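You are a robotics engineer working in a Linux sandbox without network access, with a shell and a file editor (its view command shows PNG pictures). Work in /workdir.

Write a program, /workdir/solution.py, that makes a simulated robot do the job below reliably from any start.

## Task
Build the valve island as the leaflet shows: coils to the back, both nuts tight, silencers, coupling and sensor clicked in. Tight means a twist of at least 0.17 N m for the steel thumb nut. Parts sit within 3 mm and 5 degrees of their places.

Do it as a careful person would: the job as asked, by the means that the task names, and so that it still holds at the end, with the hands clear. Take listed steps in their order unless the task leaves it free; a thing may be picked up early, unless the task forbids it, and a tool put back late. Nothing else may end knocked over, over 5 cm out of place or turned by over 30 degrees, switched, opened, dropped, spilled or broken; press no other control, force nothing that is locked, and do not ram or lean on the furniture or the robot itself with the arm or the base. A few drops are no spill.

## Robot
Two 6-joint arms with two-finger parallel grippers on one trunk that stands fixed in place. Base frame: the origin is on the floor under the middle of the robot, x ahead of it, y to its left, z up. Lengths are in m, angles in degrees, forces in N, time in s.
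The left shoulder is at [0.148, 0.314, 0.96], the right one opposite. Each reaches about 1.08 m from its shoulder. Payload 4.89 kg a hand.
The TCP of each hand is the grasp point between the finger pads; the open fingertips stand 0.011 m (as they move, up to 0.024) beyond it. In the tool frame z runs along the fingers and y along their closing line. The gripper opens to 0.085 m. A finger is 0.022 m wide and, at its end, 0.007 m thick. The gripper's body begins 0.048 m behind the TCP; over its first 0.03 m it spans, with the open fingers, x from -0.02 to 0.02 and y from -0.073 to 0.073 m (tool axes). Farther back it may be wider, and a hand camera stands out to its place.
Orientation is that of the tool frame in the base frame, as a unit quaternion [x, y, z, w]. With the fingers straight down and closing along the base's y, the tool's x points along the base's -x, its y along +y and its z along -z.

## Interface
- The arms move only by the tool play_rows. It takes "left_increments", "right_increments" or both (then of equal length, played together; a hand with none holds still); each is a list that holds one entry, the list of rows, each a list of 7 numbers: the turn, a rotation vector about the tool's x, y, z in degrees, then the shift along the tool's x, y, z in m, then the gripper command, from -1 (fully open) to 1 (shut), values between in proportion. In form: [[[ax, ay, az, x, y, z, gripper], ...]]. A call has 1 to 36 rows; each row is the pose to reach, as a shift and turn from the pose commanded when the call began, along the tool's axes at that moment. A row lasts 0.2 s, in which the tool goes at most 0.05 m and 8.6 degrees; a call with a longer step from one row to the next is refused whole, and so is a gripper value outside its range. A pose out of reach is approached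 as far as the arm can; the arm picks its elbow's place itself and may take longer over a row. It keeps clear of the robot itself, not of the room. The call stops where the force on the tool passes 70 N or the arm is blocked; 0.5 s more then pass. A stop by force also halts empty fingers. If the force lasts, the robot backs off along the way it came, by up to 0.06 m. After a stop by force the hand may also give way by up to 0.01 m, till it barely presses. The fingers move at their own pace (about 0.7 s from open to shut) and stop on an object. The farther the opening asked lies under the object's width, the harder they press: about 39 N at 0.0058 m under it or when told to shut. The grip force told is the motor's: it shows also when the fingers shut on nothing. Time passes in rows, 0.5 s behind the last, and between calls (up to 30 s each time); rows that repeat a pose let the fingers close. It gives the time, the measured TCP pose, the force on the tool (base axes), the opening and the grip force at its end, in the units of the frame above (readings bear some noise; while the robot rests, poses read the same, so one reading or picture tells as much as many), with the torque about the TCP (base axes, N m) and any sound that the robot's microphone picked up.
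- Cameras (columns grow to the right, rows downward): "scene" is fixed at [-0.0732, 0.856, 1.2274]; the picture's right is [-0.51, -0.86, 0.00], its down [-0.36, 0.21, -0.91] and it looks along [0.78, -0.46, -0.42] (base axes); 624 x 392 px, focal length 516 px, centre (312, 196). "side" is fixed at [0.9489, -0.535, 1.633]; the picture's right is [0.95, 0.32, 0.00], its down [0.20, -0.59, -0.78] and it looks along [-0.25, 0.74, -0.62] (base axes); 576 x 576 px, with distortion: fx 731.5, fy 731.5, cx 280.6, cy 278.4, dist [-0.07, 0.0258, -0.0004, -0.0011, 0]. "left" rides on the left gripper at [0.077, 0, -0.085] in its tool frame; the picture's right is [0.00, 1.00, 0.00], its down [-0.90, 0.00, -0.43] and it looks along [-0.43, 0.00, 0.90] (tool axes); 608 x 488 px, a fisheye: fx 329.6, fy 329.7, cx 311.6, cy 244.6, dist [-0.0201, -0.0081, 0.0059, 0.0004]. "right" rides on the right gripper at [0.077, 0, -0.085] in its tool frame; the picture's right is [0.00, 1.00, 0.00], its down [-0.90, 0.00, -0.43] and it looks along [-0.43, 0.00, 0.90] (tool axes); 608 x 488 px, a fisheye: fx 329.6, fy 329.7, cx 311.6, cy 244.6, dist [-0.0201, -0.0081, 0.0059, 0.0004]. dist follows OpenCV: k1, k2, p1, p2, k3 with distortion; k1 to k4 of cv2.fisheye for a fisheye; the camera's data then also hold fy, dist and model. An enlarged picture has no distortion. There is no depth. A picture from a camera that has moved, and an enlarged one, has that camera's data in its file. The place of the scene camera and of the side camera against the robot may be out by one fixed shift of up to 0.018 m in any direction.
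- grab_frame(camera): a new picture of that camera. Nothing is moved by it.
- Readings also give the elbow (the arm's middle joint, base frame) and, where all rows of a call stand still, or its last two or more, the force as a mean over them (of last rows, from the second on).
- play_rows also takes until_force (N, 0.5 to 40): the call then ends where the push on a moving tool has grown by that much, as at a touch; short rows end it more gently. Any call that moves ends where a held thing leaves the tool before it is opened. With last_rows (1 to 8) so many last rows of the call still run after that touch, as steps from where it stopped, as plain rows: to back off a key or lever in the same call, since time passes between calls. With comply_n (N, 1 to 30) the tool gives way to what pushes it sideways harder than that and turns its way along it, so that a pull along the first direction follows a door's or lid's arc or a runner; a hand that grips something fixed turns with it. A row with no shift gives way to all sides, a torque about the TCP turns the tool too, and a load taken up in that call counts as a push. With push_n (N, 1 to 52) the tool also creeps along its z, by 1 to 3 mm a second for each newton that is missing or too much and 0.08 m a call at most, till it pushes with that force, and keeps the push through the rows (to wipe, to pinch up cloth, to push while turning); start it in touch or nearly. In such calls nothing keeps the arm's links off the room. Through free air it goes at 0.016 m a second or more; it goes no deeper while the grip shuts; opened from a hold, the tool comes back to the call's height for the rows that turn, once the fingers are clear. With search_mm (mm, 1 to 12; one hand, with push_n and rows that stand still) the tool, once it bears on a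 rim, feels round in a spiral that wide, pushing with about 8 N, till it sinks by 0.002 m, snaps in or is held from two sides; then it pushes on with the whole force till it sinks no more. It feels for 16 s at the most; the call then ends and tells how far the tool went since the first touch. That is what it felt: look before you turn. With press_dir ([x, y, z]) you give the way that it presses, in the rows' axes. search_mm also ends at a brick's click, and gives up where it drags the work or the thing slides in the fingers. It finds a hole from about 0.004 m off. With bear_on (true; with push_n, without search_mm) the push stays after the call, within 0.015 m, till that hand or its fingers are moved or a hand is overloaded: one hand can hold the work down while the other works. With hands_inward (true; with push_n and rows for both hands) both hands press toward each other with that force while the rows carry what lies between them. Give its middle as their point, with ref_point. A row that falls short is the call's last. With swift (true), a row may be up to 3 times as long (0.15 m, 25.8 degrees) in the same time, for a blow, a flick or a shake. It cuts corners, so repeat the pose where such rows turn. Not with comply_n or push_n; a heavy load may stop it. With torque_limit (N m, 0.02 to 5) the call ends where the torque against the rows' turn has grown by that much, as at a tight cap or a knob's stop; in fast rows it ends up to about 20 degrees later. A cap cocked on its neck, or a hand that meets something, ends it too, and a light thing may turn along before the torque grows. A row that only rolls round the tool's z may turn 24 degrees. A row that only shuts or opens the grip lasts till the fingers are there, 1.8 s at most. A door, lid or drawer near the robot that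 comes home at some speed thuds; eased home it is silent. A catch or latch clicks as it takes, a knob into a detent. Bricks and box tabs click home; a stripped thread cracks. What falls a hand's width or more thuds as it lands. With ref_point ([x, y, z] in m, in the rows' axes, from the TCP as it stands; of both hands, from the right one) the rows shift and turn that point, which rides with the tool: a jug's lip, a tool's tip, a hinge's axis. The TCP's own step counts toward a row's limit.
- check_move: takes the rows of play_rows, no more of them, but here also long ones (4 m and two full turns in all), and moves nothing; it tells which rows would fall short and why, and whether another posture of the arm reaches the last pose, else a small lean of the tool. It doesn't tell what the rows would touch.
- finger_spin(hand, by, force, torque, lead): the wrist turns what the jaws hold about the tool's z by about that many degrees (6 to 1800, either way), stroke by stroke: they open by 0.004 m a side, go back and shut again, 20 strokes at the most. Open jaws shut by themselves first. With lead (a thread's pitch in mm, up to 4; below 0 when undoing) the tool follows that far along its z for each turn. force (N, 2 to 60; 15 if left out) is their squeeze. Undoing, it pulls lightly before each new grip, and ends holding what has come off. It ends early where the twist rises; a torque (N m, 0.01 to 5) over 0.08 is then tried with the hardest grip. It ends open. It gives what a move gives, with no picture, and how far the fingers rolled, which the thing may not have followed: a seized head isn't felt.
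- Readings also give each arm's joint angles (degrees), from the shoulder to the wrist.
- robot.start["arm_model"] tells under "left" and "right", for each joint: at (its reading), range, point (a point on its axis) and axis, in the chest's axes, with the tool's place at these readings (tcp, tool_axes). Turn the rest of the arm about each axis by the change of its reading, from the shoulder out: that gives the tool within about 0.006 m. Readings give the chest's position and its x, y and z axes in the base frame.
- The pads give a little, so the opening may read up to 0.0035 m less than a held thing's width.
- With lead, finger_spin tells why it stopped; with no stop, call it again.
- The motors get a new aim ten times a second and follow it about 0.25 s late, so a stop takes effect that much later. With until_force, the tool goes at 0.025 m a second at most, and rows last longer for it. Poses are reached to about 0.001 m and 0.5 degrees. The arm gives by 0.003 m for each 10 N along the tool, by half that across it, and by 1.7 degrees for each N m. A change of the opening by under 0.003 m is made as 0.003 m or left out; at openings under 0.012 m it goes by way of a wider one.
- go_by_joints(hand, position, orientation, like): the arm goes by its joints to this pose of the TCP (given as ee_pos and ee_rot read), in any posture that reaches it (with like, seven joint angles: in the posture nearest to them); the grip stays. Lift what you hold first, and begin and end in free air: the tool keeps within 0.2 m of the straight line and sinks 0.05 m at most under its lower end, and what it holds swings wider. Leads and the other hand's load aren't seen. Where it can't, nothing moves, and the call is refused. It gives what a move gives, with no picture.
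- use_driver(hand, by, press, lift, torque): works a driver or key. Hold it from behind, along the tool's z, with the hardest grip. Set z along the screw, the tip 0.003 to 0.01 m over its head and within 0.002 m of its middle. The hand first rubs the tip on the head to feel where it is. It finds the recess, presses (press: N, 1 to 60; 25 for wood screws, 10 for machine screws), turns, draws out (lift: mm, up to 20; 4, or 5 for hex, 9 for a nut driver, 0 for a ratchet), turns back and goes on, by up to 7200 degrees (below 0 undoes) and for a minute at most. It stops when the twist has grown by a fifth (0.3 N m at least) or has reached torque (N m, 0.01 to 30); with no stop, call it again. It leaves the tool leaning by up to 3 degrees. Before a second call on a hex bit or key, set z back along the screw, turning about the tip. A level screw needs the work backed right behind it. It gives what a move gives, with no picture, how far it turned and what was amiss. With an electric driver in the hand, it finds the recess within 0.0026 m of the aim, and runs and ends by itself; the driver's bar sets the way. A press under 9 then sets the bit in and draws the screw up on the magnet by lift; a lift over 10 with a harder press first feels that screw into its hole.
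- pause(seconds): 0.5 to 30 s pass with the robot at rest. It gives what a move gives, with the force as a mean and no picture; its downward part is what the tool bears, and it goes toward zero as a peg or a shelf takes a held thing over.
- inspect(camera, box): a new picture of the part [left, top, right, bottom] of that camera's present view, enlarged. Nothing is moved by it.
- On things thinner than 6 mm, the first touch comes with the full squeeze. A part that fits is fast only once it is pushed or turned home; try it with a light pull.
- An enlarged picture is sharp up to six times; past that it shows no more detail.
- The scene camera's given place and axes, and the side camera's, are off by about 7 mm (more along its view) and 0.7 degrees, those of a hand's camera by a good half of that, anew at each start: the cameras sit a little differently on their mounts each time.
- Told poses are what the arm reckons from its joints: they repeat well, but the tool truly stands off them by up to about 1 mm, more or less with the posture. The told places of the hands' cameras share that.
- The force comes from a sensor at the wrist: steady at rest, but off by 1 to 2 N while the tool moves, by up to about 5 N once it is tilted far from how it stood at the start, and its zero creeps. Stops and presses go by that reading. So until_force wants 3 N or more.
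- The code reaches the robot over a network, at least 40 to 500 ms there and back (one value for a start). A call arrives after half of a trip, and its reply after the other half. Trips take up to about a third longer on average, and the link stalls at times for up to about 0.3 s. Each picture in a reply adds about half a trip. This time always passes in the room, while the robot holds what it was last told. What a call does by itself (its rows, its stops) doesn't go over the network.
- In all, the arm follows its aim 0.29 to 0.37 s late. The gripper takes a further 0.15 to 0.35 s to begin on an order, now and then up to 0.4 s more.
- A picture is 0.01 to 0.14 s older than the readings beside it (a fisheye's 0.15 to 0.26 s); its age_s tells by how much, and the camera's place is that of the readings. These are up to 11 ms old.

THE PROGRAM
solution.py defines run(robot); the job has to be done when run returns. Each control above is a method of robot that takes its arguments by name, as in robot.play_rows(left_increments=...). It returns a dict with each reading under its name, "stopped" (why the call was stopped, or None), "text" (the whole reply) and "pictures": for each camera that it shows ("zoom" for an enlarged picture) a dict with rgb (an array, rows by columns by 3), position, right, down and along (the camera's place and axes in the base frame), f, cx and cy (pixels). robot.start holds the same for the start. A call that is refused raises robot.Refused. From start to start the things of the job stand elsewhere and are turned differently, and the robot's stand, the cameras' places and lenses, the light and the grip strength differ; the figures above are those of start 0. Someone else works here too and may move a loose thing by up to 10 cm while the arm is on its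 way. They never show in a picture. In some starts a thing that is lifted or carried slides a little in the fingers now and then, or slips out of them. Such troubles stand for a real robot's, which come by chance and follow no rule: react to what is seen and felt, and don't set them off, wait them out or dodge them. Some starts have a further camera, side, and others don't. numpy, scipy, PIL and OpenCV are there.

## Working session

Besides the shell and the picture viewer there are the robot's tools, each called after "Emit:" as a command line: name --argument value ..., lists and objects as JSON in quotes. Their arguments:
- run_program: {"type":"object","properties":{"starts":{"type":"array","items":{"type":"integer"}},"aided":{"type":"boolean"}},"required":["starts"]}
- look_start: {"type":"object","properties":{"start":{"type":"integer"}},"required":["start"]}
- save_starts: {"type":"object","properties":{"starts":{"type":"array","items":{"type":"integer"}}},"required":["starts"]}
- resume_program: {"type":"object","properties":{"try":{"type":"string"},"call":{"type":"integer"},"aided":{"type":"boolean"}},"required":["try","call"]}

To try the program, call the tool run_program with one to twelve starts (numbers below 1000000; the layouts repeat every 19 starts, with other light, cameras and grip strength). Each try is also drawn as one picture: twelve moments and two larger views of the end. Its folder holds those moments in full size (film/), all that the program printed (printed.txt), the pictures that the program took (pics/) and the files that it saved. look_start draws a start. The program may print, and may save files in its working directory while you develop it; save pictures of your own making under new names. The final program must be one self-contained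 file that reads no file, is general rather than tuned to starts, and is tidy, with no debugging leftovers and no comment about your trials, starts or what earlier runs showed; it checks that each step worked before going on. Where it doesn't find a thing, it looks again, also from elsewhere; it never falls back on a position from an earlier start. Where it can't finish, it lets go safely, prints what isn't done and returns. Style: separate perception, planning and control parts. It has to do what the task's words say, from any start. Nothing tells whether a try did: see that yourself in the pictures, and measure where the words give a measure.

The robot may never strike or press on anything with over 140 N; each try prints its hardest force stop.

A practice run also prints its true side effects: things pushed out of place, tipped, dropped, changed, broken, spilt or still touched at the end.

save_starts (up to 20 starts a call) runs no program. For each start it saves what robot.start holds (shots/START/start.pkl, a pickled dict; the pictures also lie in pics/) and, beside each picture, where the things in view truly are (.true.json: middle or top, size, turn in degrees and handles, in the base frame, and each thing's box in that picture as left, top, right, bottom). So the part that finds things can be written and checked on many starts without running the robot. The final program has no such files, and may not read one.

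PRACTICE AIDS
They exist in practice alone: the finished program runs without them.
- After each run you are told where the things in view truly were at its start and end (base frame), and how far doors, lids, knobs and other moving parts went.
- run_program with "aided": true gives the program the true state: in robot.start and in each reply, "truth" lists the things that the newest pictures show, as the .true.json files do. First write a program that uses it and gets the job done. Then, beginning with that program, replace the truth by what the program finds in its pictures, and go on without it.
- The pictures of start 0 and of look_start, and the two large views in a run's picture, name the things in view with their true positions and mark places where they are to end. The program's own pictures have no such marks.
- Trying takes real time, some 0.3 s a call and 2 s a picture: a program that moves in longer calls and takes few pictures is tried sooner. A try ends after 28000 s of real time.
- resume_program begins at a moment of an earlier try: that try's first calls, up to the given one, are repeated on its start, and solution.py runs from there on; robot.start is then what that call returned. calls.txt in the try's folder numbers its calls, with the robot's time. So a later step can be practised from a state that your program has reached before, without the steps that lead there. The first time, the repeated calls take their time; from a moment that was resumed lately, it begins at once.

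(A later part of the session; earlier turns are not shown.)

```bash
cd /workdir && cat src/c_view.py src/d_find.py
```

```text
# ======================================================================================
# Perception: pictures, and shapes fitted to them
# ======================================================================================

BENCH_COLOUR = np.array([85, 108, 96])

# The ranges of View.chroma that count as each colour.
COLOURS = {
    "black": ((-0.10, 0.15), (-0.10, 0.15), (-9, -0.30)),
    "pale": ((-0.06, 0.12), (-0.11, 0.05), (-0.45, 9)),
    "brass": ((-0.03, 0.35), (-1.10, -0.45), (-9, 9)),
    "yellow": ((0.05, 0.32), (-2.50, -0.70), (-9, 9)),
    "orange": ((0.40, 0.85), (-0.65, -0.26), (-9, 9)),
    "red": ((0.50, 2.00), (-0.18, 0.10), (-9, 9)),
    "green": ((-2.00, -0.42), (-1.00, -0.25), (-9, 9)),
    "blue": ((-1.00, -0.15), (0.30, 1.50), (-9, 9)),
}
LOOKALIKES = {"pale": "black", "brass": "yellow", "orange": "red", "red": "orange"}


class Camera:
    """Where a camera sits on its carrier, and its colour balance; both are refined during the job."""

    def __init__(self, mount):
        self.mount = mount
        self.gains = np.ones(3, np.float32)


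def told_camera_pose(picture):
    axes = np.column_stack([picture["right"], picture["down"], picture["along"]])
    return frame(picture["position"], Rotation.from_matrix(axes).as_matrix())


def sample(image, uv):
    """The image's values at pixel places of any shape; zero outside."""
    flat = uv.reshape(-1, 2).astype(np.float32)
    grid = np.pad(flat, ((0, -len(flat) % 1024 + 1024), (0, 0))).reshape(-1, 1024, 2)
    values = cv2.remap(image, grid, None, cv2.INTER_LINEAR, borderMode=cv2.BORDER_CONSTANT)
    return values.reshape(-1, *image.shape[2:])[:len(flat)].reshape(*uv.shape[:-1], *image.shape[2:])


def ramp(x, zero, one):
    return np.clip((x - zero) / (one - zero), 0, 1)


class View:
    """One picture, taken by a camera whose carrier (the tool, or the room) had the given pose."""

    def __init__(self, picture, camera, carrier, opening=None):
        self.picture, self.camera, self.carrier, self.opening = picture, camera, carrier, opening
        self.rgb = np.asarray(picture["rgb"])
        self.f = picture["f"]
        self._maps = {}

    @property
    def pose(self):
        return self.carrier @ self.camera.mount

    @property
    def eye(self):
        return self.pose[:3, 3]

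    @property
    def hand(self):
        return hand_shape(round(self.opening / MM), with_camera=False)

    def pixels(self, local):
        """Pixel places of points given in the camera's frame."""
        flat = local[..., :2] / np.maximum(local[..., 2:], 1e-4)
        if self.picture.get("model") == "fisheye":
            radius = np.maximum(np.linalg.norm(flat, axis=-1, keepdims=True), 1e-9)
            theta = np.arctan(radius)
            flat = flat / radius * theta * (1 + sum(k * theta ** (2 * i + 2) for i, k in enumerate(self.picture["dist"])))
        return flat * self.f + [self.picture["cx"], self.picture["cy"]]

    def project(self, points):
        return self.pixels(carry(inverse(self.pose), points))

    def scale(self, point):
        """Pixels to the metre at that point."""
        return self.f / np.linalg.norm(point - self.eye)

    def shows(self, point):
        """Whether the point is in the picture and not behind the hand."""
        return carry(inverse(self.pose), point)[2] > 0.02 and sample(self.clear, self.project(point[None]))[0] > 0.5

    def silhouette(self, solids, pose):
        mask = np.zeros(self.rgb.shape[:2], np.uint8)
        to_camera = inverse(self.pose) @ pose
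        for solid in solids:
            local = carry(to_camera, solid.wire)
            local = local[local[:, 2] > 0.15 * np.linalg.norm(local, axis=1)]
            if len(local) > 2:
                cv2.fillConvexPoly(mask, cv2.convexHull(self.pixels(local).round().astype(np.int32)), 1)
        return mask

    @cached_property
    def inside(self):
        mask = np.zeros(self.rgb.shape[:2], np.float32)
        mask[4:-4, 4:-4] = ndimage.maximum_filter(self.rgb.max(2), 5)[4:-4, 4:-4] > 0
        return ndimage.minimum_filter(mask, 5)

    @cached_property
    def clear(self):
        """One where the picture shows the room and not the hand itself."""
        if self.opening is None:
            return self.inside
        hand = self.silhouette(self.hand.solids, self.carrier)
        return self.inside * (1 - ndimage.maximum_filter(hand, 1 + 2 * round(self.f * 0.02)))

    @cached_property
    def tones(self):
        return cv2.GaussianBlur(np.log(self.rgb.astype(np.float32) + 25), (0, 0), 0.9)

    def directions(self, level):
        """Edge directions (as doubled angles, of length one on a clear edge) of the picture shrunk by 2 ** level."""
        if level not in self._maps:
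            small = self.tones
            for _ in range(level):
                small = cv2.pyrDown(small)
            small = cv2.GaussianBlur(small, (0, 0), 0.6)
            gx, gy = (cv2.Sobel(small, cv2.CV_32F, *order) / 2.6 for order in ((1, 0), (0, 1)))
            xx, yy, xy = (gx * gx).sum(2), (gy * gy).sum(2), (gx * gy).sum(2)
            self._maps[level] = np.dstack([xx - yy, 2 * xy]) / (xx + yy + 0.2 ** 2)[..., None]
        return self._maps[level]

    def likeness(self, name):
        """How much each pixel looks like the named colour, from 0 to 255."""
        if name not in self._maps:
            limits = zip(self.chroma(), COLOURS[name], (0.07, 0.07, 0.2))
            shares = [ramp(np.minimum(x - low, high - x), -soft, 0) for x, (low, high), soft in limits]
            self._maps[name] = (255 * np.min(shares, 0)).astype(np.uint8)
        return self._maps[name]

    def chroma(self):
        """Logarithms of red over green and of blue over green, and of the brightness against the bench's."""
        balanced = cv2.GaussianBlur(self.rgb.astype(np.float32), (0, 0), 1.0) * self.camera.gains
        r, g, b = logs = np.moveaxis(np.log(balanced + 8), 2, 0)
        return r - g, b - g, logs.max(0) - np.float32(np.log(BENCH_COLOUR[1] + 8))

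    def edge_offsets(self, uv, normals, reach):
        """How far along each normal the nearest clear edge lies (pixels), and how clear it is."""
        steps = np.arange(-reach - 1, reach + 2)
        along = normals[:, ::-1] * [1, -1]
        profile = sum(sample(self.tones, (uv + k * along)[:, None] + steps[:, None] * normals[:, None])
                      for k in (-1.5, 0, 1.5)) / 3
        slope = np.linalg.norm(profile[:, 2:] - profile[:, :-2], axis=2)
        peaks = (slope[:, 1:-1] >= slope[:, 2:]) & (slope[:, 1:-1] > slope[:, :-2])
        merit = peaks * slope[:, 1:-1] / (slope[:, 1:-1] + 0.25) * np.exp(-(steps[2:-2] / reach) ** 2)
        best, rows = merit.argmax(1), np.arange(len(uv))
        before, peak, after = (slope[rows, best + k] for k in range(3))
        between = 0.5 * (before - after) / np.minimum(before - 2 * peak + after, -1e-6)
        clearness = ramp(peak, 0.03, 0.12) * (merit.max(1) > 0)
        return steps[2:-2][best] + np.clip(between, -0.5, 0.5), clearness


def uncovered(view, shape, pose, points, covers):
    """Which of the shape's points are not hidden by any of the covers, which are pairs of shape and pose."""
    keep = np.ones(len(points), bool)
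    sight = np.linspace(carry(pose, shape.centre), view.eye, 40)
    for cover, cover_pose in covers:
        back = inverse(cover_pose)
        if np.linalg.norm(carry(back, sight) - cover.centre, axis=1).min() < cover.radius + shape.radius + 5 * MM:
            keep &= ~cover.hides(carry(back @ pose, points), carry(back, view.eye))
    return keep


def outline(view, shape, pose, covers=()):
    """The shape's edges as the view should show them: points in the shape's frame, pixels, normals, lengths."""
    edges = shape.edges(carry(inverse(pose), view.eye))
    keep = uncovered(view, shape, pose, edges[0], covers)
    points, tangents, lengths = (column[keep] for column in edges)
    uv = view.project(carry(pose, points))
    along = (view.project(carry(pose, points + tangents * 1e-4)) - uv) / 1e-4
    return points, uv, unit(along)[:, ::-1] * [1, -1], lengths * np.linalg.norm(along, axis=1)


@dataclass
class EdgeMatch:
    """Points of a shape and the picture edges that were found for them."""
    view: View
    points: np.ndarray
    normals: np.ndarray
    found: np.ndarray
    weights: np.ndarray
    expected: float

    def misses(self, pose):
        return np.sum((self.view.project(carry(pose, self.points)) - self.found) * self.normals, 1)


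def match_edges(view, shape, pose, reach, covers=(), held=False):
    """Looks for the shape's edges within reach (metres) of where they should be, but not behind the covers."""
    points, uv, normals, lengths = outline(view, shape, pose, covers)
    keep = sample(view.inside if held else view.clear, uv) > 0.99
    scale = view.scale(carry(pose, shape.centre))
    offsets, clearness = view.edge_offsets(uv[keep], normals[keep], max(3, round(reach * scale)))
    shares = np.minimum(lengths[keep] / scale / shape.step, 1)
    return EdgeMatch(view, points[keep], normals[keep], uv[keep] + offsets[:, None] * normals[keep],
                     clearness * shares, shares.sum())


@dataclass
class Fit:
    pose: np.ndarray
    support: float      # the share of the expected edges that the pictures show there
    colour: float       # the share of the expected colours that they show there
    seen: float         # how many times over all the pictures together had it in view

    @property
    def rating(self):
        return self.support * min(1.0, 0.1 + 1.2 * self.colour) * min(1.0, self.seen / 0.8)


def refine(shape, pose, views, spread, reaches=(3 * MM, 2 * MM, MM, 0.5 * MM), prior=None, axes=None, **options):
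    """Moves the shape onto the pictures' edges.

    spread tells how far it may leave the prior pose: along the three axes (MM) and about them (degrees).
    """
    prior = pose if prior is None else prior
    pivot = frame(carry(prior, shape.centre), None if axes is None else axes[:3, :3])
    relative = inverse(pivot) @ prior
    sigma = np.asarray(spread, float) * ([MM] * 3 + [DEG] * 3)
    start = inverse(pivot) @ pose @ inverse(relative)
    state = np.r_[start[:3, 3], rotvec(start)]

    def posed(six):
        return pivot @ twist(six) @ relative

    for reach in np.repeat(reaches, 2):
        matches = [match_edges(view, shape, posed(state), reach, **options) for view in views]
        scales = np.concatenate([np.full(len(m.points), m.view.scale(pivot[:3, 3])) for m in matches])
        weights = np.concatenate([m.weights for m in matches])

        def misses(six):
            return np.concatenate([m.misses(posed(six)) for m in matches])

        miss = misses(state)
        slopes = np.stack([(misses(state + step) - miss) / 1e-5 for step in np.eye(6) * 1e-5], 1)
        noise = np.hypot(0.7, 0.2 * MM * scales)
        change = np.zeros(6)
        for width in (1.0, 0.6, 0.4, 0.3):
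            w = weights / noise ** 2 / (1 + ((miss + slopes @ change) / np.maximum(width * reach * scales, 0.8)) ** 2) ** 2
            change = np.linalg.solve(slopes.T * w @ slopes / 4 + np.diag(sigma ** -2),
                                     -slopes.T * w @ miss / 4 - state / sigma ** 2)
        state = state + change
    close = np.abs(miss + slopes @ change) < np.maximum(1.0, 0.45 * MM * scales)
    expected = sum(m.expected for m in matches)
    colour = share_of(colour_scores(view, shape, posed(state), np.zeros((1, 3)), **options) for view in views)
    whole = np.mean([np.minimum(shape.edges(carry(inverse(pose), view.eye))[2] / shape.step, 1).sum() for view in views])
    return Fit(posed(state), (weights * close).sum() / max(expected, 1), colour[0], expected / whole)


def edge_scores(view, shape, pose, shifts, blur, covers=(), held=False):
    """For each shift of the shape: the length (metres) of its edges that agree with the picture's, and that in view."""
    to_camera, scale = inverse(view.pose), view.scale(carry(pose, shape.centre))
    points, _, normals, lengths = outline(view, shape, pose, covers)
    uv = view.pixels(carry(to_camera @ pose, points) + (shifts @ to_camera[:3, :3].T)[:, None])
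    level = int(np.clip(np.round(np.log2(blur * scale / 1.3)), 0, 4))
    doubled = np.c_[normals[:, 0] ** 2 - normals[:, 1] ** 2, 2 * normals[:, 0] * normals[:, 1]]
    weights = sample(view.inside if held else view.clear, uv) * lengths / scale
    agreement = np.sum(sample(view.directions(level), uv / 2 ** level) * doubled, 2)
    return np.array([(weights * agreement).sum(1), weights.sum(1)])


def colour_scores(view, shape, pose, shifts, covers=(), held=False):
    """For each shift of the shape: the area of its coloured faces that shows their colour, and that in view."""
    to_camera = inverse(view.pose)
    faces = shape.faces(carry(inverse(pose), view.eye))
    keep = uncovered(view, shape, pose, faces[0], covers)
    points, areas, names = (column[keep] for column in faces)
    uv = view.pixels(carry(to_camera @ pose, points) + (shifts @ to_camera[:3, :3].T)[:, None])
    weights = sample(view.inside if held else view.clear, uv) * areas
    agreement = np.zeros_like(weights)
    for name in set(names):
        agreement[:, names == name] = sample(view.likeness(name), uv[:, names == name]) / 255
    return np.array([(weights * agreement).sum(1), weights.sum(1)])


def share_of(scores):
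    agreeing, seen = sum(scores)
    return agreeing / np.maximum(seen, 0.6 * seen.max() + 1e-12)


def best_shift(shape, pose, views, shifts, blur, **options):
    """The merit and the pose of the shift at which edges and colours agree best with the pictures."""
    edge = share_of(edge_scores(view, shape, pose, shifts, blur, **options) for view in views)
    merit = edge + 0.7 * share_of(colour_scores(view, shape, pose, shifts, **options) for view in views)
    return merit.max(), shifted(pose, shifts[merit.argmax()])
# ======================================================================================
# Perception: the manifold, the camera's mount and the loose parts
# ======================================================================================

def manifold_guesses(views, bench_height, count=2):
    """Rough poses of the manifold, best first: a bright plate of its size with darker ground all round."""
    cell, cells = 5 * MM, 300
    offsets = (np.arange(cells) - cells / 2) * cell
    grid = np.stack([*np.meshgrid(offsets, offsets), np.zeros((cells, cells))], -1)
    middle = frame([0.6, 0.2, bench_height - BENCH * MM])
    flats, hits, guesses = [], [], []
    for view in views:
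        uv = view.project(carry(middle, grid))
        seen, tone = sample(view.clear, uv), sample(view.tones[..., 0], uv)
        flats.append(np.dstack([seen, seen * tone, seen * tone ** 2]))
    for yaw in range(0, 180, 3):
        spin = cv2.getRotationMatrix2D((cells / 2, cells / 2), yaw, 1)
        merit = sum(plate_merit(cv2.warpAffine(flat, spin, (cells, cells))) for flat in flats)
        hits.append((merit.max(), middle @ turn("z", yaw) @ frame(grid[np.unravel_index(merit.argmax(), merit.shape)])))
    for _, pose in sorted(hits, key=lambda hit: -hit[0]):
        if len(guesses) < count and all(gap(pose, other)[0] > 0.12 for other in guesses):
            guesses.append(pose if pose[:2, 1] @ pose[:2, 3] > 0 else pose @ turn("z", 180))
    return guesses


def plate_merit(flat):
    """Rates each cell of a top view (seen, tone, squared tone) as the middle of the manifold."""
    def patch(size, shift=(0, 0)):
        sums = np.roll(cv2.blur(flat, size), shift, (1, 0))
        seen = np.maximum(sums[..., 0], 1e-3)
        return sums[..., 1] / seen, sums[..., 2] / seen, seen

    top, square, seen = patch((61, 13))
    sides = [patch((61, 3), (0, s * 11)) for s in (-1, 1)] + [patch((4, 13), (s * 36, 0)) for s in (-1, 1)]
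    contrast = np.min([np.where(part > 0.3, top - tone, 9) for tone, _, part in sides], 0)
    uneven = np.sqrt(np.maximum(square - top ** 2, 0))
    return np.clip(contrast - uneven, 0, 0.6) * seen * (seen > 0.5) * np.mean([side[2] for side in sides], 0)


def square_grid(half, step):
    offsets = np.arange(-round(half / step), round(half / step) + 1) * step
    return np.array([(x, y, 0) for x in offsets for y in offsets])


def lock_on_manifold(view, guess, reach):
    """The manifold as this one picture shows it, from a guess that may be off by reach (metres)."""
    shifts = square_grid(reach, 2.5 * MM)
    middle, towards = guess[:3, 3], view.eye - guess[:3, 3]
    hits = []
    for nearer in np.arange(-reach, reach + MM, 8 * MM):
        for yaw in np.arange(-2, 3) * reach / (15 * MM):
            pose = frame(middle + unit(towards) * nearer, guess[:3, :3]) @ turn("z", yaw)
            merit = edge_scores(view, MANIFOLD, pose, shifts, 2.5 * MM)[0]
            hits.append((merit.max(), shifted(pose, shifts[merit.argmax()])))
    best = sorted(hits, key=lambda hit: -hit[0])[:3]
    fits = [refine(MANIFOLD, pose, [view], (30, 30, 30, 1.5, 1.5, 5), (5 * MM, 3 * MM, 2 * MM, MM)) for _, pose in best]
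    return max(fits, key=lambda fit: fit.support)


def manifold_nearby(view, manifold, covers=()):
    """The manifold as a close picture shows it, with the small errors of the arm's posture and of the camera."""
    shifts = square_grid(2.5 * MM, 0.5 * MM)
    merit = share_of([edge_scores(view, MANIFOLD, manifold, shifts, 0.7 * MM, covers)])
    start = shifted(manifold, shifts[np.argmax(merit - 0.03 * np.sum(shifts ** 2, 1) / MM ** 2)])
    return refine(MANIFOLD, start, [view], (0.7, 0.7, 0.4, 0.1, 0.1, 0.2), (MM, 0.7 * MM, 0.5 * MM), manifold, covers=covers)


def calibrate(camera, views, poses):
    """Finds the camera's true mount, and returns the one manifold pose that agrees with all the views."""
    manifold = frame(np.mean([pose[:3, 3] for pose in poses], 0)) @ turn("z", heading(poses[0]))
    for _ in range(2):
        matches = [match_edges(view, MANIFOLD, pose, 1.5 * MM) for view, pose in zip(views, poses)]
        mount, start = camera.mount, manifold

        def misses(x):
            camera.mount = mount @ twist(x[:6])
            pose = start @ twist(np.r_[x[6:9], 0, 0, x[9]])
            return np.concatenate([m.misses(pose) * m.weights for m in matches] + [x[:6] * 50])

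        x = least_squares(misses, np.zeros(10), x_scale=1e-3).x
        x = least_squares(misses, x, x_scale=1e-3, loss="cauchy", f_scale=0.5).x
        misses(x)
        manifold = start @ twist(np.r_[x[6:9], 0, 0, x[9]])
        poses = [manifold] * len(views)
    return manifold


def balance_colours(camera, views, manifold):
    """Sets the camera's gains so that the bench has its known colour."""
    points = carry(manifold, square_grid(0.2, 0.01) * [1.7, 1, 1] + [0, 0, BENCH * MM])
    pixels = [sample(view.rgb, uv)[sample(view.clear, uv) > 0.99] for view in views for uv in [view.project(points)]]
    camera.gains = (BENCH_COLOUR / np.median(np.vstack(pixels), 0)).astype(np.float32)


def find_leaflet(views, manifold):
    """The leaflet stands behind the manifold and faces the robot."""
    shifts = np.array([(x, y, 0) for x in range(-180, 181, 5) for y in range(-70, 71, 5)]) * MM @ manifold[:3, :3].T
    hits = []
    for yaw in (-4, 0, 4):
        guess = manifold @ at_mm(0, 160, BENCH) @ turn("z", yaw) @ turn("x", -LEAFLET_LEAN)
        merit = sum(edge_scores(view, LEAFLET, guess, shifts, 5 * MM)[0] for view in views)
        merit *= share_of(colour_scores(view, LEAFLET, guess, shifts) for view in views)
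        hits.append((merit.max(), shifted(guess, shifts[merit.argmax()])))
    _, pose = max(hits, key=lambda hit: hit[0])
    return refine(LEAFLET, pose, views, (20, 20, 1, 0.5, 0.2, 5), (10 * MM, 6 * MM, 3 * MM, 2 * MM), axes=manifold)


class TopView:
    """Several pictures seen as maps of level planes, on a grid in the manifold's frame."""

    CELL = 2.5 * MM

    def __init__(self, views, manifold, bounds):
        self.views, self.manifold = views, manifold
        x0, x1, y0, y1 = np.array(bounds) * MM
        self.grid = np.dstack(np.meshgrid(np.arange(x0, x1, self.CELL), np.arange(y0, y1, self.CELL), 0.0))

    def unexplained(self, view, colour, known):
        """Two layers: how much the picture shows the colour apart from known things, and where it could do so."""
        seen, alike = view.clear.copy(), {colour, LOOKALIKES.get(colour, colour)}
        if colour == "pale":
            seen *= view.silhouette([box(*WORKTOP, BENCH - 1, BENCH)], self.manifold)
        for shape, pose in known:
            mask = view.silhouette([s for s in shape.solids if alike & {s.top, s.side}], pose)
            seen *= 1 - cv2.dilate(mask, np.ones((3, 3)))
        return np.dstack([seen * view.likeness(colour) / 255, seen])

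    def colour_maps(self, colour, heights, known):
        """How much each cell shows the colour at each height."""
        points = carry(self.manifold, self.grid + np.multiply.outer(heights, UP)[:, None, None]).astype(np.float32)
        total = sum(sample(self.unexplained(view, colour, known), view.project(points)) for view in self.views)
        return total[..., 0] / np.maximum(total[..., 1], 0.8)

    def patches(self, colour, size, heights, known, count):
        """Frames on the likeliest patches of that colour and size."""
        yaws = np.arange(0, 180, 7 * MM / size.max() / DEG) if np.ptp(size) > 4 * MM else [0]
        offsets = square_grid(np.linalg.norm(size) / 2 + 8 * MM, self.CELL)
        kernels = []
        for yaw in yaws:
            beyond = (np.abs(offsets @ turn("z", yaw)[:3, :2]) - size / 2).max(1).reshape(round(len(offsets) ** 0.5), -1).T
            inner, ring = beyond < -MM, (beyond > 2 * MM) & (beyond < 8 * MM)
            kernels.append((inner / inner.sum() - 0.6 * ring / ring.sum()).astype(np.float32))
        hits = []
        for height, layer in zip(heights, self.colour_maps(colour, heights, known)):
            merits = np.array([cv2.filter2D(layer, -1, kernel, borderType=cv2.BORDER_CONSTANT) for kernel in kernels])
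            merit = merits.max(0)
            for row, column in np.argwhere((merit > 0.12) & (merit == cv2.dilate(merit, np.ones((7, 7))))):
                yaw = yaws[merits[:, row, column].argmax()]
                hits.append((merit[row, column], self.manifold @ frame(self.grid[row, column] + UP * height) @ turn("z", yaw)))
        found = []
        for _, pose in sorted(hits, key=lambda hit: -hit[0]):
            if len(found) < count and all(np.linalg.norm((pose - other)[:2, 3]) > 14 * MM for other in found):
                found.append(pose)
        return found


def is_level(pose):
    return np.abs(pose[2, :3]).max() > np.cos(2 * DEG)


def fit_part(kind, guesses, views, covers, reach=12 * MM):
    """The best fit of a part near any of the guessed poses."""
    centre = carry(guesses[0], kind.shape.centre)
    views = [view for view in views if any(view.shows(p) for p in [centre, *carry(guesses[0], kind.shape.ends)])]
    views = sorted(views, key=lambda view: -view.scale(centre) * view.shows(centre))[:4]
    if not views:
        return Fit(guesses[0], 0, 0, 0)
    step = reach / 4
    shifts = np.vstack([square_grid(reach, step) + UP * level * step for level in (-4, -2, 0, 2, 4)])
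    hits = [best_shift(kind.shape, guess, views, shifts, step, covers=covers) for guess in guesses]
    reaches, fits = (max(1.5 * step, 3 * MM), 2 * MM, MM, 0.5 * MM), []
    for _, pose in sorted(hits, key=lambda hit: -hit[0])[:3]:
        fit = refine(kind.shape, pose, views, (6, 6, 6, 0.3, 0.3, 10), reaches, covers=covers)
        tilted = refine(kind.shape, fit.pose, views, (6, 6, 6, 10, 10, 10), reaches, covers=covers)
        fits.append(fit if is_level(fit.pose) and fit.rating > tilted.rating - 0.05 else tilted)
        if fits[-1].rating > 0.8 and len(fits) > 1:
            break
    return max(fits, key=lambda fit: fit.rating)


def fit_held(kind, expected, views, covers):
    """The part in the hand: where it is expected, unless it has plainly slid or turned between the pads.

    The first view is that of the hand's own camera.
    """
    tool = views[0].carrier
    options = dict(covers=[(views[0].hand, tool), *covers], held=True)

    def best(reach, step, tilts, spread):
        shifts = square_grid(reach, step)[:, [0, 2, 1]] @ tool[:3, :3].T
        hits = [best_shift(kind.shape, tool @ turn("y", tilt) @ inverse(tool) @ expected, views, shifts, step, **options)
                for tilt in tilts]
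        fits = [refine(kind.shape, pose, views, spread, (1.2 * step, 0.7 * MM, 0.5 * MM), axes=tool,
                       prior=expected if reach < 3 * MM else None, **options)
                for _, pose in sorted(hits, key=lambda hit: -hit[0])[:3]]
        return max(fits, key=lambda fit: fit.rating)

    still = best(2 * MM, 0.5 * MM, (-2, 0, 2), (1, 0.7, 0.7, 1, 1.5, 1))
    slid = best(14 * MM, MM, range(-30, 31, 3), (3, 0.7, 3, 1, 5, 1))
    dbg("   still", f"{still.rating:.2f} slid {slid.rating:.2f}")
    return slid if slid.rating > still.rating + 0.06 else still


def with_hexagon(kind, pose, views, covers):
    """The pose of a fitting, turned about its axis as its hexagon is."""
    def merit(turned):
        return share_of(edge_scores(view, kind.detailed, turned, np.zeros((1, 3)), 0.3 * MM, covers) for view in views)[0]

    return max((pose @ turn("z", angle) for angle in range(-30, 30, 2)), key=merit)


def lies_well(shape, pose, manifold, known):
    """Whether a thing can lie there: on the bench or on something known, and not inside it."""
    points = carry(pose, shape.skin)
    x, y, _ = carry(inverse(manifold) @ pose, shape.centre) / MM
    above_bench = points[:, 2].min() - manifold[2, 3] - BENCH * MM
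    nearest = min(above_bench, *(other.distance(carry(inverse(place), points)).min() for other, place in known))
    return WORKTOP[0] < x < WORKTOP[1] and WORKTOP[2] < y < WORKTOP[3] and abs(nearest) < 5 * MM


def tumbled_guesses(kind, point, top, known):
    """Poses of a part that lies askew near the point: a swarm of them is bred for agreement with its colours."""
    points, normals, colours = kind.shape.swatches
    points, rng = points - kind.shape.centre, np.random.default_rng(0)
    layers = [{name: top.unexplained(view, name, known) @ np.float32([1, -0.3]) for name in set(colours)} for view in top.views]

    def merits(turns, centres):
        world, agreeing, facing = points @ turns.transpose(0, 2, 1) + centres[:, None], 0, 0
        for view, layer in zip(top.views, layers):
            uv = view.project(world)
            weights = np.maximum(np.sum(normals @ turns.transpose(0, 2, 1) * unit(view.eye - world), 2), 0)
            agreeing += sum((sample(layer[name], uv[:, colours == name]) * weights[:, colours == name]).sum(1) for name in layer)
            facing += weights.sum(1)
        return agreeing / facing

    turns, centres = Rotation.random(3000, rng).as_matrix(), point + rng.normal(0, kind.shape.radius / 6, (3000, 3))
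    for survivors, spread in ((60, 1.0), (40, 0.6), (20, 0.35), (12, 0.2), (12, 0.1)):
        ranked, best = np.argsort(-merits(turns, centres))[:400], []
        for i in ranked:
            if len(best) < survivors and all(np.sum(turns[i] * turns[j]) < 1 + 2 * np.cos(20 * DEG) for j in best):
                best.append(i)
        parents = np.r_[best, np.resize(best, 1500)]
        noise = rng.normal(0, spread, (len(parents), 6)) * (np.arange(len(parents)) >= len(best))[:, None]
        turns = Rotation.from_rotvec(noise[:, :3] * 10 * DEG).as_matrix() @ turns[parents]
        centres = centres[parents] + noise[:, 3:] * 5 * MM
    return [frame(centre, axes) @ frame(-kind.shape.centre) for axes, centre in zip(turns[:len(best)], centres)]


def resting_fits(kind, rests, top, floors, known, count):
    """Fits of parts that lie in the given ways at any of the heights (MM)."""
    for rest in rests:
        middle, size = kind.patch(rest)
        heights = [round(floor + middle[2] / MM) // 4 * 4 * MM for floor in floors]
        for patch in top.patches(kind.colour, size, heights, known, count + 2):
            for way in (rest, kind.rests[0]) if kind.shape.is_round and rest[2, 2] < 0.9 else (rest,):
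                guesses = [patch @ spin @ frame(-kind.patch(way)[0]) @ way for spin in kind.doubts(way)]
                yield fit_part(kind, guesses, top.views, known)


def tumbled_fits(kind, top, floors, known, count):
    """Fits of parts that lean on something, at any angle."""
    heights = np.arange(min(floors) + 4, max(floors) + 30, 8) * MM
    for patch in top.patches(kind.colour, np.full(2, kind.patch(kind.rests[0])[1].min()), heights, known, count + 1):
        yield fit_part(kind, tumbled_guesses(kind, patch[:3, 3], top, known), top.views, known, reach=6 * MM)


def distinct(kind, fits, manifold, known):
    """The fits that make sense, best first, without doubles."""
    found = []
    for fit in sorted(fits, key=lambda fit: -fit.rating):
        centres = [carry(other.pose, kind.shape.centre) for other in found]
        is_new = all(np.linalg.norm(carry(fit.pose, kind.shape.centre) - centre) > 14 * MM for centre in centres)
        if is_new and lies_well(kind.shape, fit.pose, manifold, known):
            found.append(fit)
    return found
```

```bash
cd /workdir && cat src/e_scene.py src/f_reach.py src/h_control.py
```

```text
@dataclass(eq=False)
class Place:
    """Where a part belongs, in the manifold's frame."""
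    name: str
    kind: Kind
    pose: np.ndarray
    entry: float        # how far (MM) above that it first meets its pins, stud or port
    slack: float = 2.5  # how far (MM) above that it may come to bear when it is lowered


@dataclass(eq=False)
class Part:
    kind: Kind
    pose: np.ndarray = None         # None while it is lost or in the hand
    place: Place = None             # set once it is built in
    last_seen: np.ndarray = None
    set_aside: bool = False
    gap: float = 0.0                # how far it stands above its seat

    def lose(self):
        if self.pose is not None:
            self.pose, self.last_seen, self.set_aside = None, carry(self.pose, self.kind.shape.centre), False


class Scene:
    """What is known about the bench."""

    def __init__(self, manifold, leaflet):
        self.manifold, self.leaflet = manifold, leaflet
        self.parts = [Part(kind) for kind in KINDS for _ in range(kind.count)]

    def things(self, without=None):
        """Pairs of shape and pose; the manifold is the first."""
        parts = [(p.kind.shape, p.pose) for p in self.parts if p.pose is not None and p is not without]
        return [(MANIFOLD, self.manifold), (FIXTURES, self.manifold), (LEAFLET, self.leaflet),
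                (LEAFLET_FOOT, self.leaflet @ turn("x", LEAFLET_LEAN)), *parts]

    def lost(self, kind):
        return [part for part in self.parts if part.kind is kind and part.pose is None]

    def loose(self, kind):
        return [part for part in self.parts if part.kind is kind and part.pose is not None and not part.place]

    def search(self, views, bounds=WORKTOP, floors=(BENCH, BENCH + 12)):
        """Looks in the views for the lost parts: for those that plainly stand upright first, then lying in any way."""
        top = TopView(views, self.manifold, bounds)
        for thorough, least in ((False, 0.6), (True, 0.45)):
            for kind in KINDS:
                lost, known = self.lost(kind), self.things()
                if lost:
                    fits = self.candidates(kind, top, floors, known, len(lost), thorough)
                    for part, fit in zip(lost, fits):
                        if fit.rating > least:
                            part.pose = kind.righted(fit.pose)
                        dbg("search", kind.name, thorough, f"{fit.rating:.2f}", desc(inverse(self.manifold) @ fit.pose)) if fit.rating < 0.6 or len(floors) > 2 or thorough else None

    def candidates(self, kind, top, floors, known, count, thorough=True):
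        """Fits of parts of the kind, best first. The less usual ways to lie count only if they fit plainly better."""
        found = distinct(kind, resting_fits(kind, kind.rests[:1], top, floors, known, count), self.manifold, known)
        for fits in (resting_fits(kind, kind.rests[1:], top, floors, known, count), tumbled_fits(kind, top, floors, known, count)):
            if thorough and sum(fit.rating > 0.75 for fit in found) < count:
                others = [replace(fit, support=0.93 * fit.support) for fit in fits]
                found = distinct(kind, found + others, self.manifold, known)
        return found

    def recheck(self, views):
        """Follows the loose parts that have shifted a little, and gives up those that are plainly gone."""
        for part in (part for kind in KINDS for part in self.loose(kind)):
            centre = carry(part.pose, part.kind.shape.centre)
            near = [view for view in views if view.shows(centre) and view.scale(centre) > 0.9 / MM]
            if len(near) > 1:
                fit = fit_part(part.kind, [part.pose], near, self.things(part), reach=6 * MM)
                dbg("recheck", part.kind.name, f"{fit.rating:.2f} seen {fit.seen:.1f}", gap(fit.pose, part.pose)) if fit.rating < 0.6 or gap(fit.pose, part.pose)[0] > 3 * MM else None
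                if fit.rating > 0.6:
                    part.pose = fit.pose
                elif fit.seen > 1.2 and fit.rating < 0.35:
                    part.lose()

    def measure(self, part, views):
        """The fit of a part in close views. If it is a poor one, the part may lie another way up."""
        kind, others = part.kind, self.things(part)
        fits = [fit_part(kind, [part.pose], views, others, reach=6 * MM)]
        if fits[0].rating < 0.7:
            placed = carry(inverse(self.manifold) @ part.pose, kind.shape.corners) / MM
            (x0, y0, floor), (x1, y1, _) = placed.min(0) - [30, 30, 0], placed.max(0) + 30
            fits += self.candidates(kind, TopView(views, self.manifold, (x0, x1, y0, y1)), [floor], others, 1)
        fit = max(fits, key=lambda fit: fit.rating)
        fit.pose = kind.righted(with_hexagon(kind, fit.pose, views, others) if kind.detailed else fit.pose)
        return fit

    def measure_placed(self, part, views):
        """The fit of a part that its pins, stud or port keep from going sideways: seated, unless it plainly is not."""
        shape, others, shifts = part.kind.shape, self.things(part), np.outer(np.arange(-2, 16, 0.5), UP * MM)
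        seated, raised = (refine(shape, start, views, (0.6, 0.6, 2, 3, 3, 1), (1.5 * MM, MM, 0.5 * MM), covers=others)
                          for start in (part.pose, best_shift(shape, part.pose, views, shifts, 0.7 * MM, covers=others)[1]))
        return raised if raised.rating > seated.rating + 0.06 else seated


def leaflet_steps():
    """The places in the order of the leaflet."""
    def port(name, kind):
        return Place(name, kind, at_mm(*PORTS[name][:2], -SEAT_DEPTH) @ turn("z", 30), SEAT_DEPTH, 7)

    return [*(Place(f"gasket {i + 1}", GASKETS, at_mm(x), PIN_TOP) for i, x in enumerate(STATIONS)),
            *(Place(kind.name, kind, at_mm(x, 0, 4), PIN_TOP - 4) for kind, x in zip(VALVES, STATIONS)),
            port("back silencer", SILENCERS), port("front silencer", SILENCERS),
            port("sensor", SENSORS), port("coupling", COUPLINGS),
            Place("hold-down bar", BARS, at_mm(0, 0, 38), STUD_TOP - 38),
            *(Place(f"{side} nut", NUTS, at_mm(x, 0, 48), STUD_TOP - 48, 9) for side, x in zip(("left", "right"), STUDS))]
# ======================================================================================
# Planning: reach and clearance
# ======================================================================================

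def swing(axis, a, b):
    """The angle (degrees) from a to b about the axis."""
    return np.arctan2(axis @ np.cross(a, b), a @ b - (a @ axis) * (b @ axis)) / DEG


def wrapped(degrees):
    return (degrees + 180) % 360 - 180


@dataclass
class Posture:
    roll: float         # the last joint's reading
    bend: float         # the elbow's angle away from the stretched arm
    links: np.ndarray   # points along the wrist and forearm


class Reach:
    """Inverse kinematics of one arm, for the posture family it starts in (elbow up)."""

    LINK_RADIUS = 0.06

    def __init__(self, model, chest):
        self.points = carry(chest, model["point"])
        self.axes = unit(np.array(model["axis"]) @ chest[:3, :3].T)
        tcp, tool_axes = carry(chest, model["tcp"]), np.array(model["tool_axes"]) @ chest[:3, :3].T
        base, shoulder, _, elbow, wrist, hinge, _ = self.points
        across = self.axes[1]
        self.tool_length = (tcp - hinge) @ tool_axes[2]
        centre = tcp - self.tool_length * tool_axes[2]
        self.sideways = (centre - base) @ across
        self.wrist_sideways = (wrist - centre) @ across
        self.wrist_length = (centre - wrist) @ unit(np.cross(across, -tool_axes[2]))
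        self.upper, self.fore = (np.linalg.norm(np.cross(b - a, across)) for a, b in ((shoulder, elbow), (elbow, wrist)))
        self.roll_sense = np.sign(self.axes[6] @ tool_axes[2])
        self.roll_zero = model["at"][6] - self.roll_sense * swing(tool_axes[2], np.cross(across, -tool_axes[2]), tool_axes[0])
        self.roll_limit = min(np.abs(model["range"][6])) - 6

    def posture(self, pose):
        base, along = self.points[0], pose[:3, 2]
        centre = pose[:3, 3] - self.tool_length * along
        out = (centre - base) * [1, 1, 0]
        bearing = np.arctan2(out[1], out[0]) - np.arcsin(np.clip(self.sideways / np.linalg.norm(out), -1, 1))
        forward, across = np.array([np.cos(bearing), np.sin(bearing), 0]), np.array([-np.sin(bearing), np.cos(bearing), 0])
        hinge = unit(np.cross(across, -along))
        corner = centre - self.wrist_length * hinge
        span = np.array([(corner - base) @ forward, corner[2] - base[2]])
        cosine = (span @ span - self.upper ** 2 - self.fore ** 2) / (2 * self.upper * self.fore)
        bend = np.arccos(np.clip(cosine, -1, 1))
        rise = np.arctan2(span[1], span[0]) + np.arctan2(self.fore * np.sin(bend), self.upper + self.fore * np.cos(bend))
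        elbow = base + self.upper * (np.cos(rise) * forward + np.sin(rise) * UP)
        wrist = corner + self.wrist_sideways * across
        links = [centre + 0.05 * along, centre - 0.02 * along, corner, (corner + wrist) / 2,
                 *np.linspace(wrist, elbow, 6)]
        roll = wrapped(self.roll_zero + self.roll_sense * swing(along, hinge, pose[:3, 0]))
        return Posture(roll, bend / DEG, np.array(links))

    def allows(self, pose):
        posture = self.posture(pose)
        return 15 < posture.bend < 158 and abs(posture.roll) < self.roll_limit

    def between(self, a, b, share):
        """A pose on the straight way from a to b; the last joint turns the way that keeps it in its range."""
        first, last = self.posture(a).roll, self.posture(b).roll
        lean = np.cross(a[:3, 2], b[:3, 2])
        lean = unit(lean) * np.arctan2(np.linalg.norm(lean), a[:3, 2] @ b[:3, 2])
        pose = frame(a[:3, 3] + (b[:3, 3] - a[:3, 3]) * share, cv2.Rodrigues(lean * share)[0] @ a[:3, :3])
        return pose @ turn("z", self.roll_sense * (first + (last - first) * share - self.posture(pose).roll))


def tool_axes(facing, lean=0.0):
    """Fingers down with the camera looking towards the compass direction; lean tips the fingers that way."""
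    return turn("z", facing) @ turn("y", 180 - lean)


def looking_at(point, distance, facing, lean, mount):
    """The tool pose that puts the point in the middle of the hand camera's picture."""
    axes = tool_axes(facing, lean)
    return shifted(axes, point - carry(axes @ mount, [0, 0, distance]))
# ======================================================================================
# Control
# ======================================================================================

ROW_SECONDS = 0.2
MAX_ROWS = 36


def ask(robot, control, **arguments):
    try:
        return getattr(robot, control)(**arguments)
    except robot.Refused as refusal:
        raise Trouble(f"the robot refused: {refusal}") from refusal


def enlarge(robot, name, whole, points, margin):
    """An enlarged picture of the part of a camera's whole view that holds the points."""
    uv, size = whole.project(points), np.array(whole.rgb.shape[1::-1])
    half = np.clip(np.ptp(uv, axis=0).max() / 2 + margin, 50, 0.44 * size.min())
    middle = np.clip((uv.max(0) + uv.min(0)) / 2, half, size - half)
    corners = [int(round(c)) for c in (*(middle - half), *(middle + half))]
    return ask(robot, "inspect", camera=name, box=corners)["pictures"]["zoom"]


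class RoomCamera:
    """A camera that is fixed in the room."""

    def __init__(self, robot, name):
        self.robot, self.name = robot, name
        picture = robot.start["pictures"][name]
        self.camera = Camera(told_camera_pose(picture))
        self.first_view = View(picture, self.camera, np.eye(4))

    def zoom(self, points, carrier, margin=15):
        return View(enlarge(self.robot, self.name, self.first_view, points, margin), self.camera, carrier)


class Arm:
    """One arm with its gripper and camera."""

    def __init__(self, robot, side):
        self.robot, self.side, self.readings = robot, side, robot.start
        chest = frame(robot.start["chest position"], np.transpose(robot.start["chest axes"]))
        self.reach = Reach(robot.start["arm_model"][side], chest)
        self.asked_opening = FULL_OPENING
        self.commanded, self.confirmations = self.pose, 0
        self.sounds = []
        self.lens = robot.start["pictures"].get(side) or ask(robot, "grab_frame", camera=side)["pictures"][side]
        self.told_mount = inverse(self.pose) @ told_camera_pose(self.lens)
        self.camera = Camera(self.told_mount)

    def read(self, name):
        return self.readings[f"{self.side}_{name}"]

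    @property
    def pose(self):
        return frame(self.read("ee_pos"), Rotation.from_quat(self.read("ee_rot")).as_matrix())

    @property
    def opening(self):
        return self.read("opening")

    def view_of(self, picture):
        """The camera's axes are told with more digits than the tool's, so the tool's turn is taken from them."""
        axes = told_camera_pose(picture) @ inverse(self.told_mount)
        return View(picture, self.camera, frame(self.pose[:3, 3], axes[:3, :3]), self.opening)

    def look(self):
        return self.view_of(ask(self.robot, "grab_frame", camera=self.side)["pictures"][self.side])

    def zoom(self, points, margin=25):
        return self.view_of(enlarge(self.robot, self.side, View(self.lens, self.camera, self.pose), points, margin))

    def note(self, reply, commanded=None):
        """Takes in a reply. Without a commanded pose, the arm has chosen by itself where to stop."""
        self.readings = reply
        self.sounds.append(str(reply.get("heard", "")))
        if commanded is None or reply["stopped"]:
            self.commanded, self.confirmations = self.pose, 0
        else:
            self.commanded = commanded
        return reply["stopped"]

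    def play(self, poses, **options):
        """Runs one row for each pose. Returns why the arm stopped early, or None."""
        grip = float(np.clip(1 - 2 * self.asked_opening / FULL_OPENING, -1, 1))
        for first in range(0, len(poses), MAX_ROWS):
            batch = poses[first:first + MAX_ROWS]
            steps = [inverse(self.commanded) @ pose for pose in batch]
            rows = [[*map(float, rotvec(step) / DEG), *map(float, step[:3, 3]), grip] for step in steps]
            reply = ask(self.robot, "play_rows", **{f"{self.side}_increments": [rows]}, **options)
            if self.note(reply, None if "push_n" in options else batch[-1]):
                return reply["stopped"]
        return None

    def glide(self, start, goal, speed):
        """Poses, one for each row, that ease from start to goal."""
        distance, angle = gap(start, goal)
        angle = max(angle, abs(self.reach.posture(goal).roll - self.reach.posture(start).roll))
        count = int(max(distance / (speed * ROW_SECONDS), angle / 7.5)) + 2
        while True:
            steps = np.minimum(np.minimum(np.arange(1, count + 1), np.arange(count, 0, -1)), 2)
            poses = [self.reach.between(start, goal, share) for share in np.cumsum(steps) / steps.sum()]
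            gaps = np.array([gap(a, b) for a, b in zip([start] + poses, poses)])
            if gaps[:, 0].max() < 0.048 and gaps[:, 1].max() < 8.4:
                return poses
            count += 1

    def move(self, *goals, speed=0.2):
        """Goes through the goals in free air, on straight lines, and comes to rest."""
        poses = [self.commanded]
        for goal in goals:
            poses += self.glide(poses[-1], goal, speed) + [goal]
        stopped = self.play(poses[1:] + [goals[-1]])
        if stopped:
            raise Trouble(stopped)
        # Each move ends a little off at random, so the commanded pose is known best from several of them.
        self.confirmations = 1 if gap(self.commanded, self.pose)[0] > 1.5 * MM else min(self.confirmations + 1, 6)
        self.commanded = blend(self.commanded, self.pose, 1 / self.confirmations)

    def feel(self, goal, force, gently=12 * MM):
        """Goes straight to the goal, slowly over the last stretch, and stops at a touch. Tells whether it stopped."""
        length = max(gap(self.commanded, goal)[0], 0.1 * MM)
        left = np.r_[np.arange(length - 5 * MM, gently, -5 * MM), np.arange(min(length, gently) - 1.5 * MM, 0, -1.5 * MM)]
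        poses = [blend(goal, self.commanded, rest / length) for rest in left]
        return bool(self.play(poses + [goal] * 2, until_force=force))

    def press_down(self, force, rows=8, **options):
        return self.play([self.commanded] * rows, push_n=force, press_dir=[*map(float, -self.commanded[2, :3])], **options)

    def set_opening(self, opening):
        self.asked_opening = opening
        self.play([self.commanded] * 3)

    def spin(self, turns, torque, pitch):
        """Screws down what lies between the fingers. Returns the turns made and whether the torque was reached."""
        reply = ask(self.robot, "finger_spin", hand=self.side, by=max(6.0, 360.0 * turns), torque=torque, lead=pitch / MM)
        stopped = self.note(reply)
        self.asked_opening = self.opening
        return reply.get("fingers rolled", 0) / 360, "rose to the torque" in (stopped or "")
```

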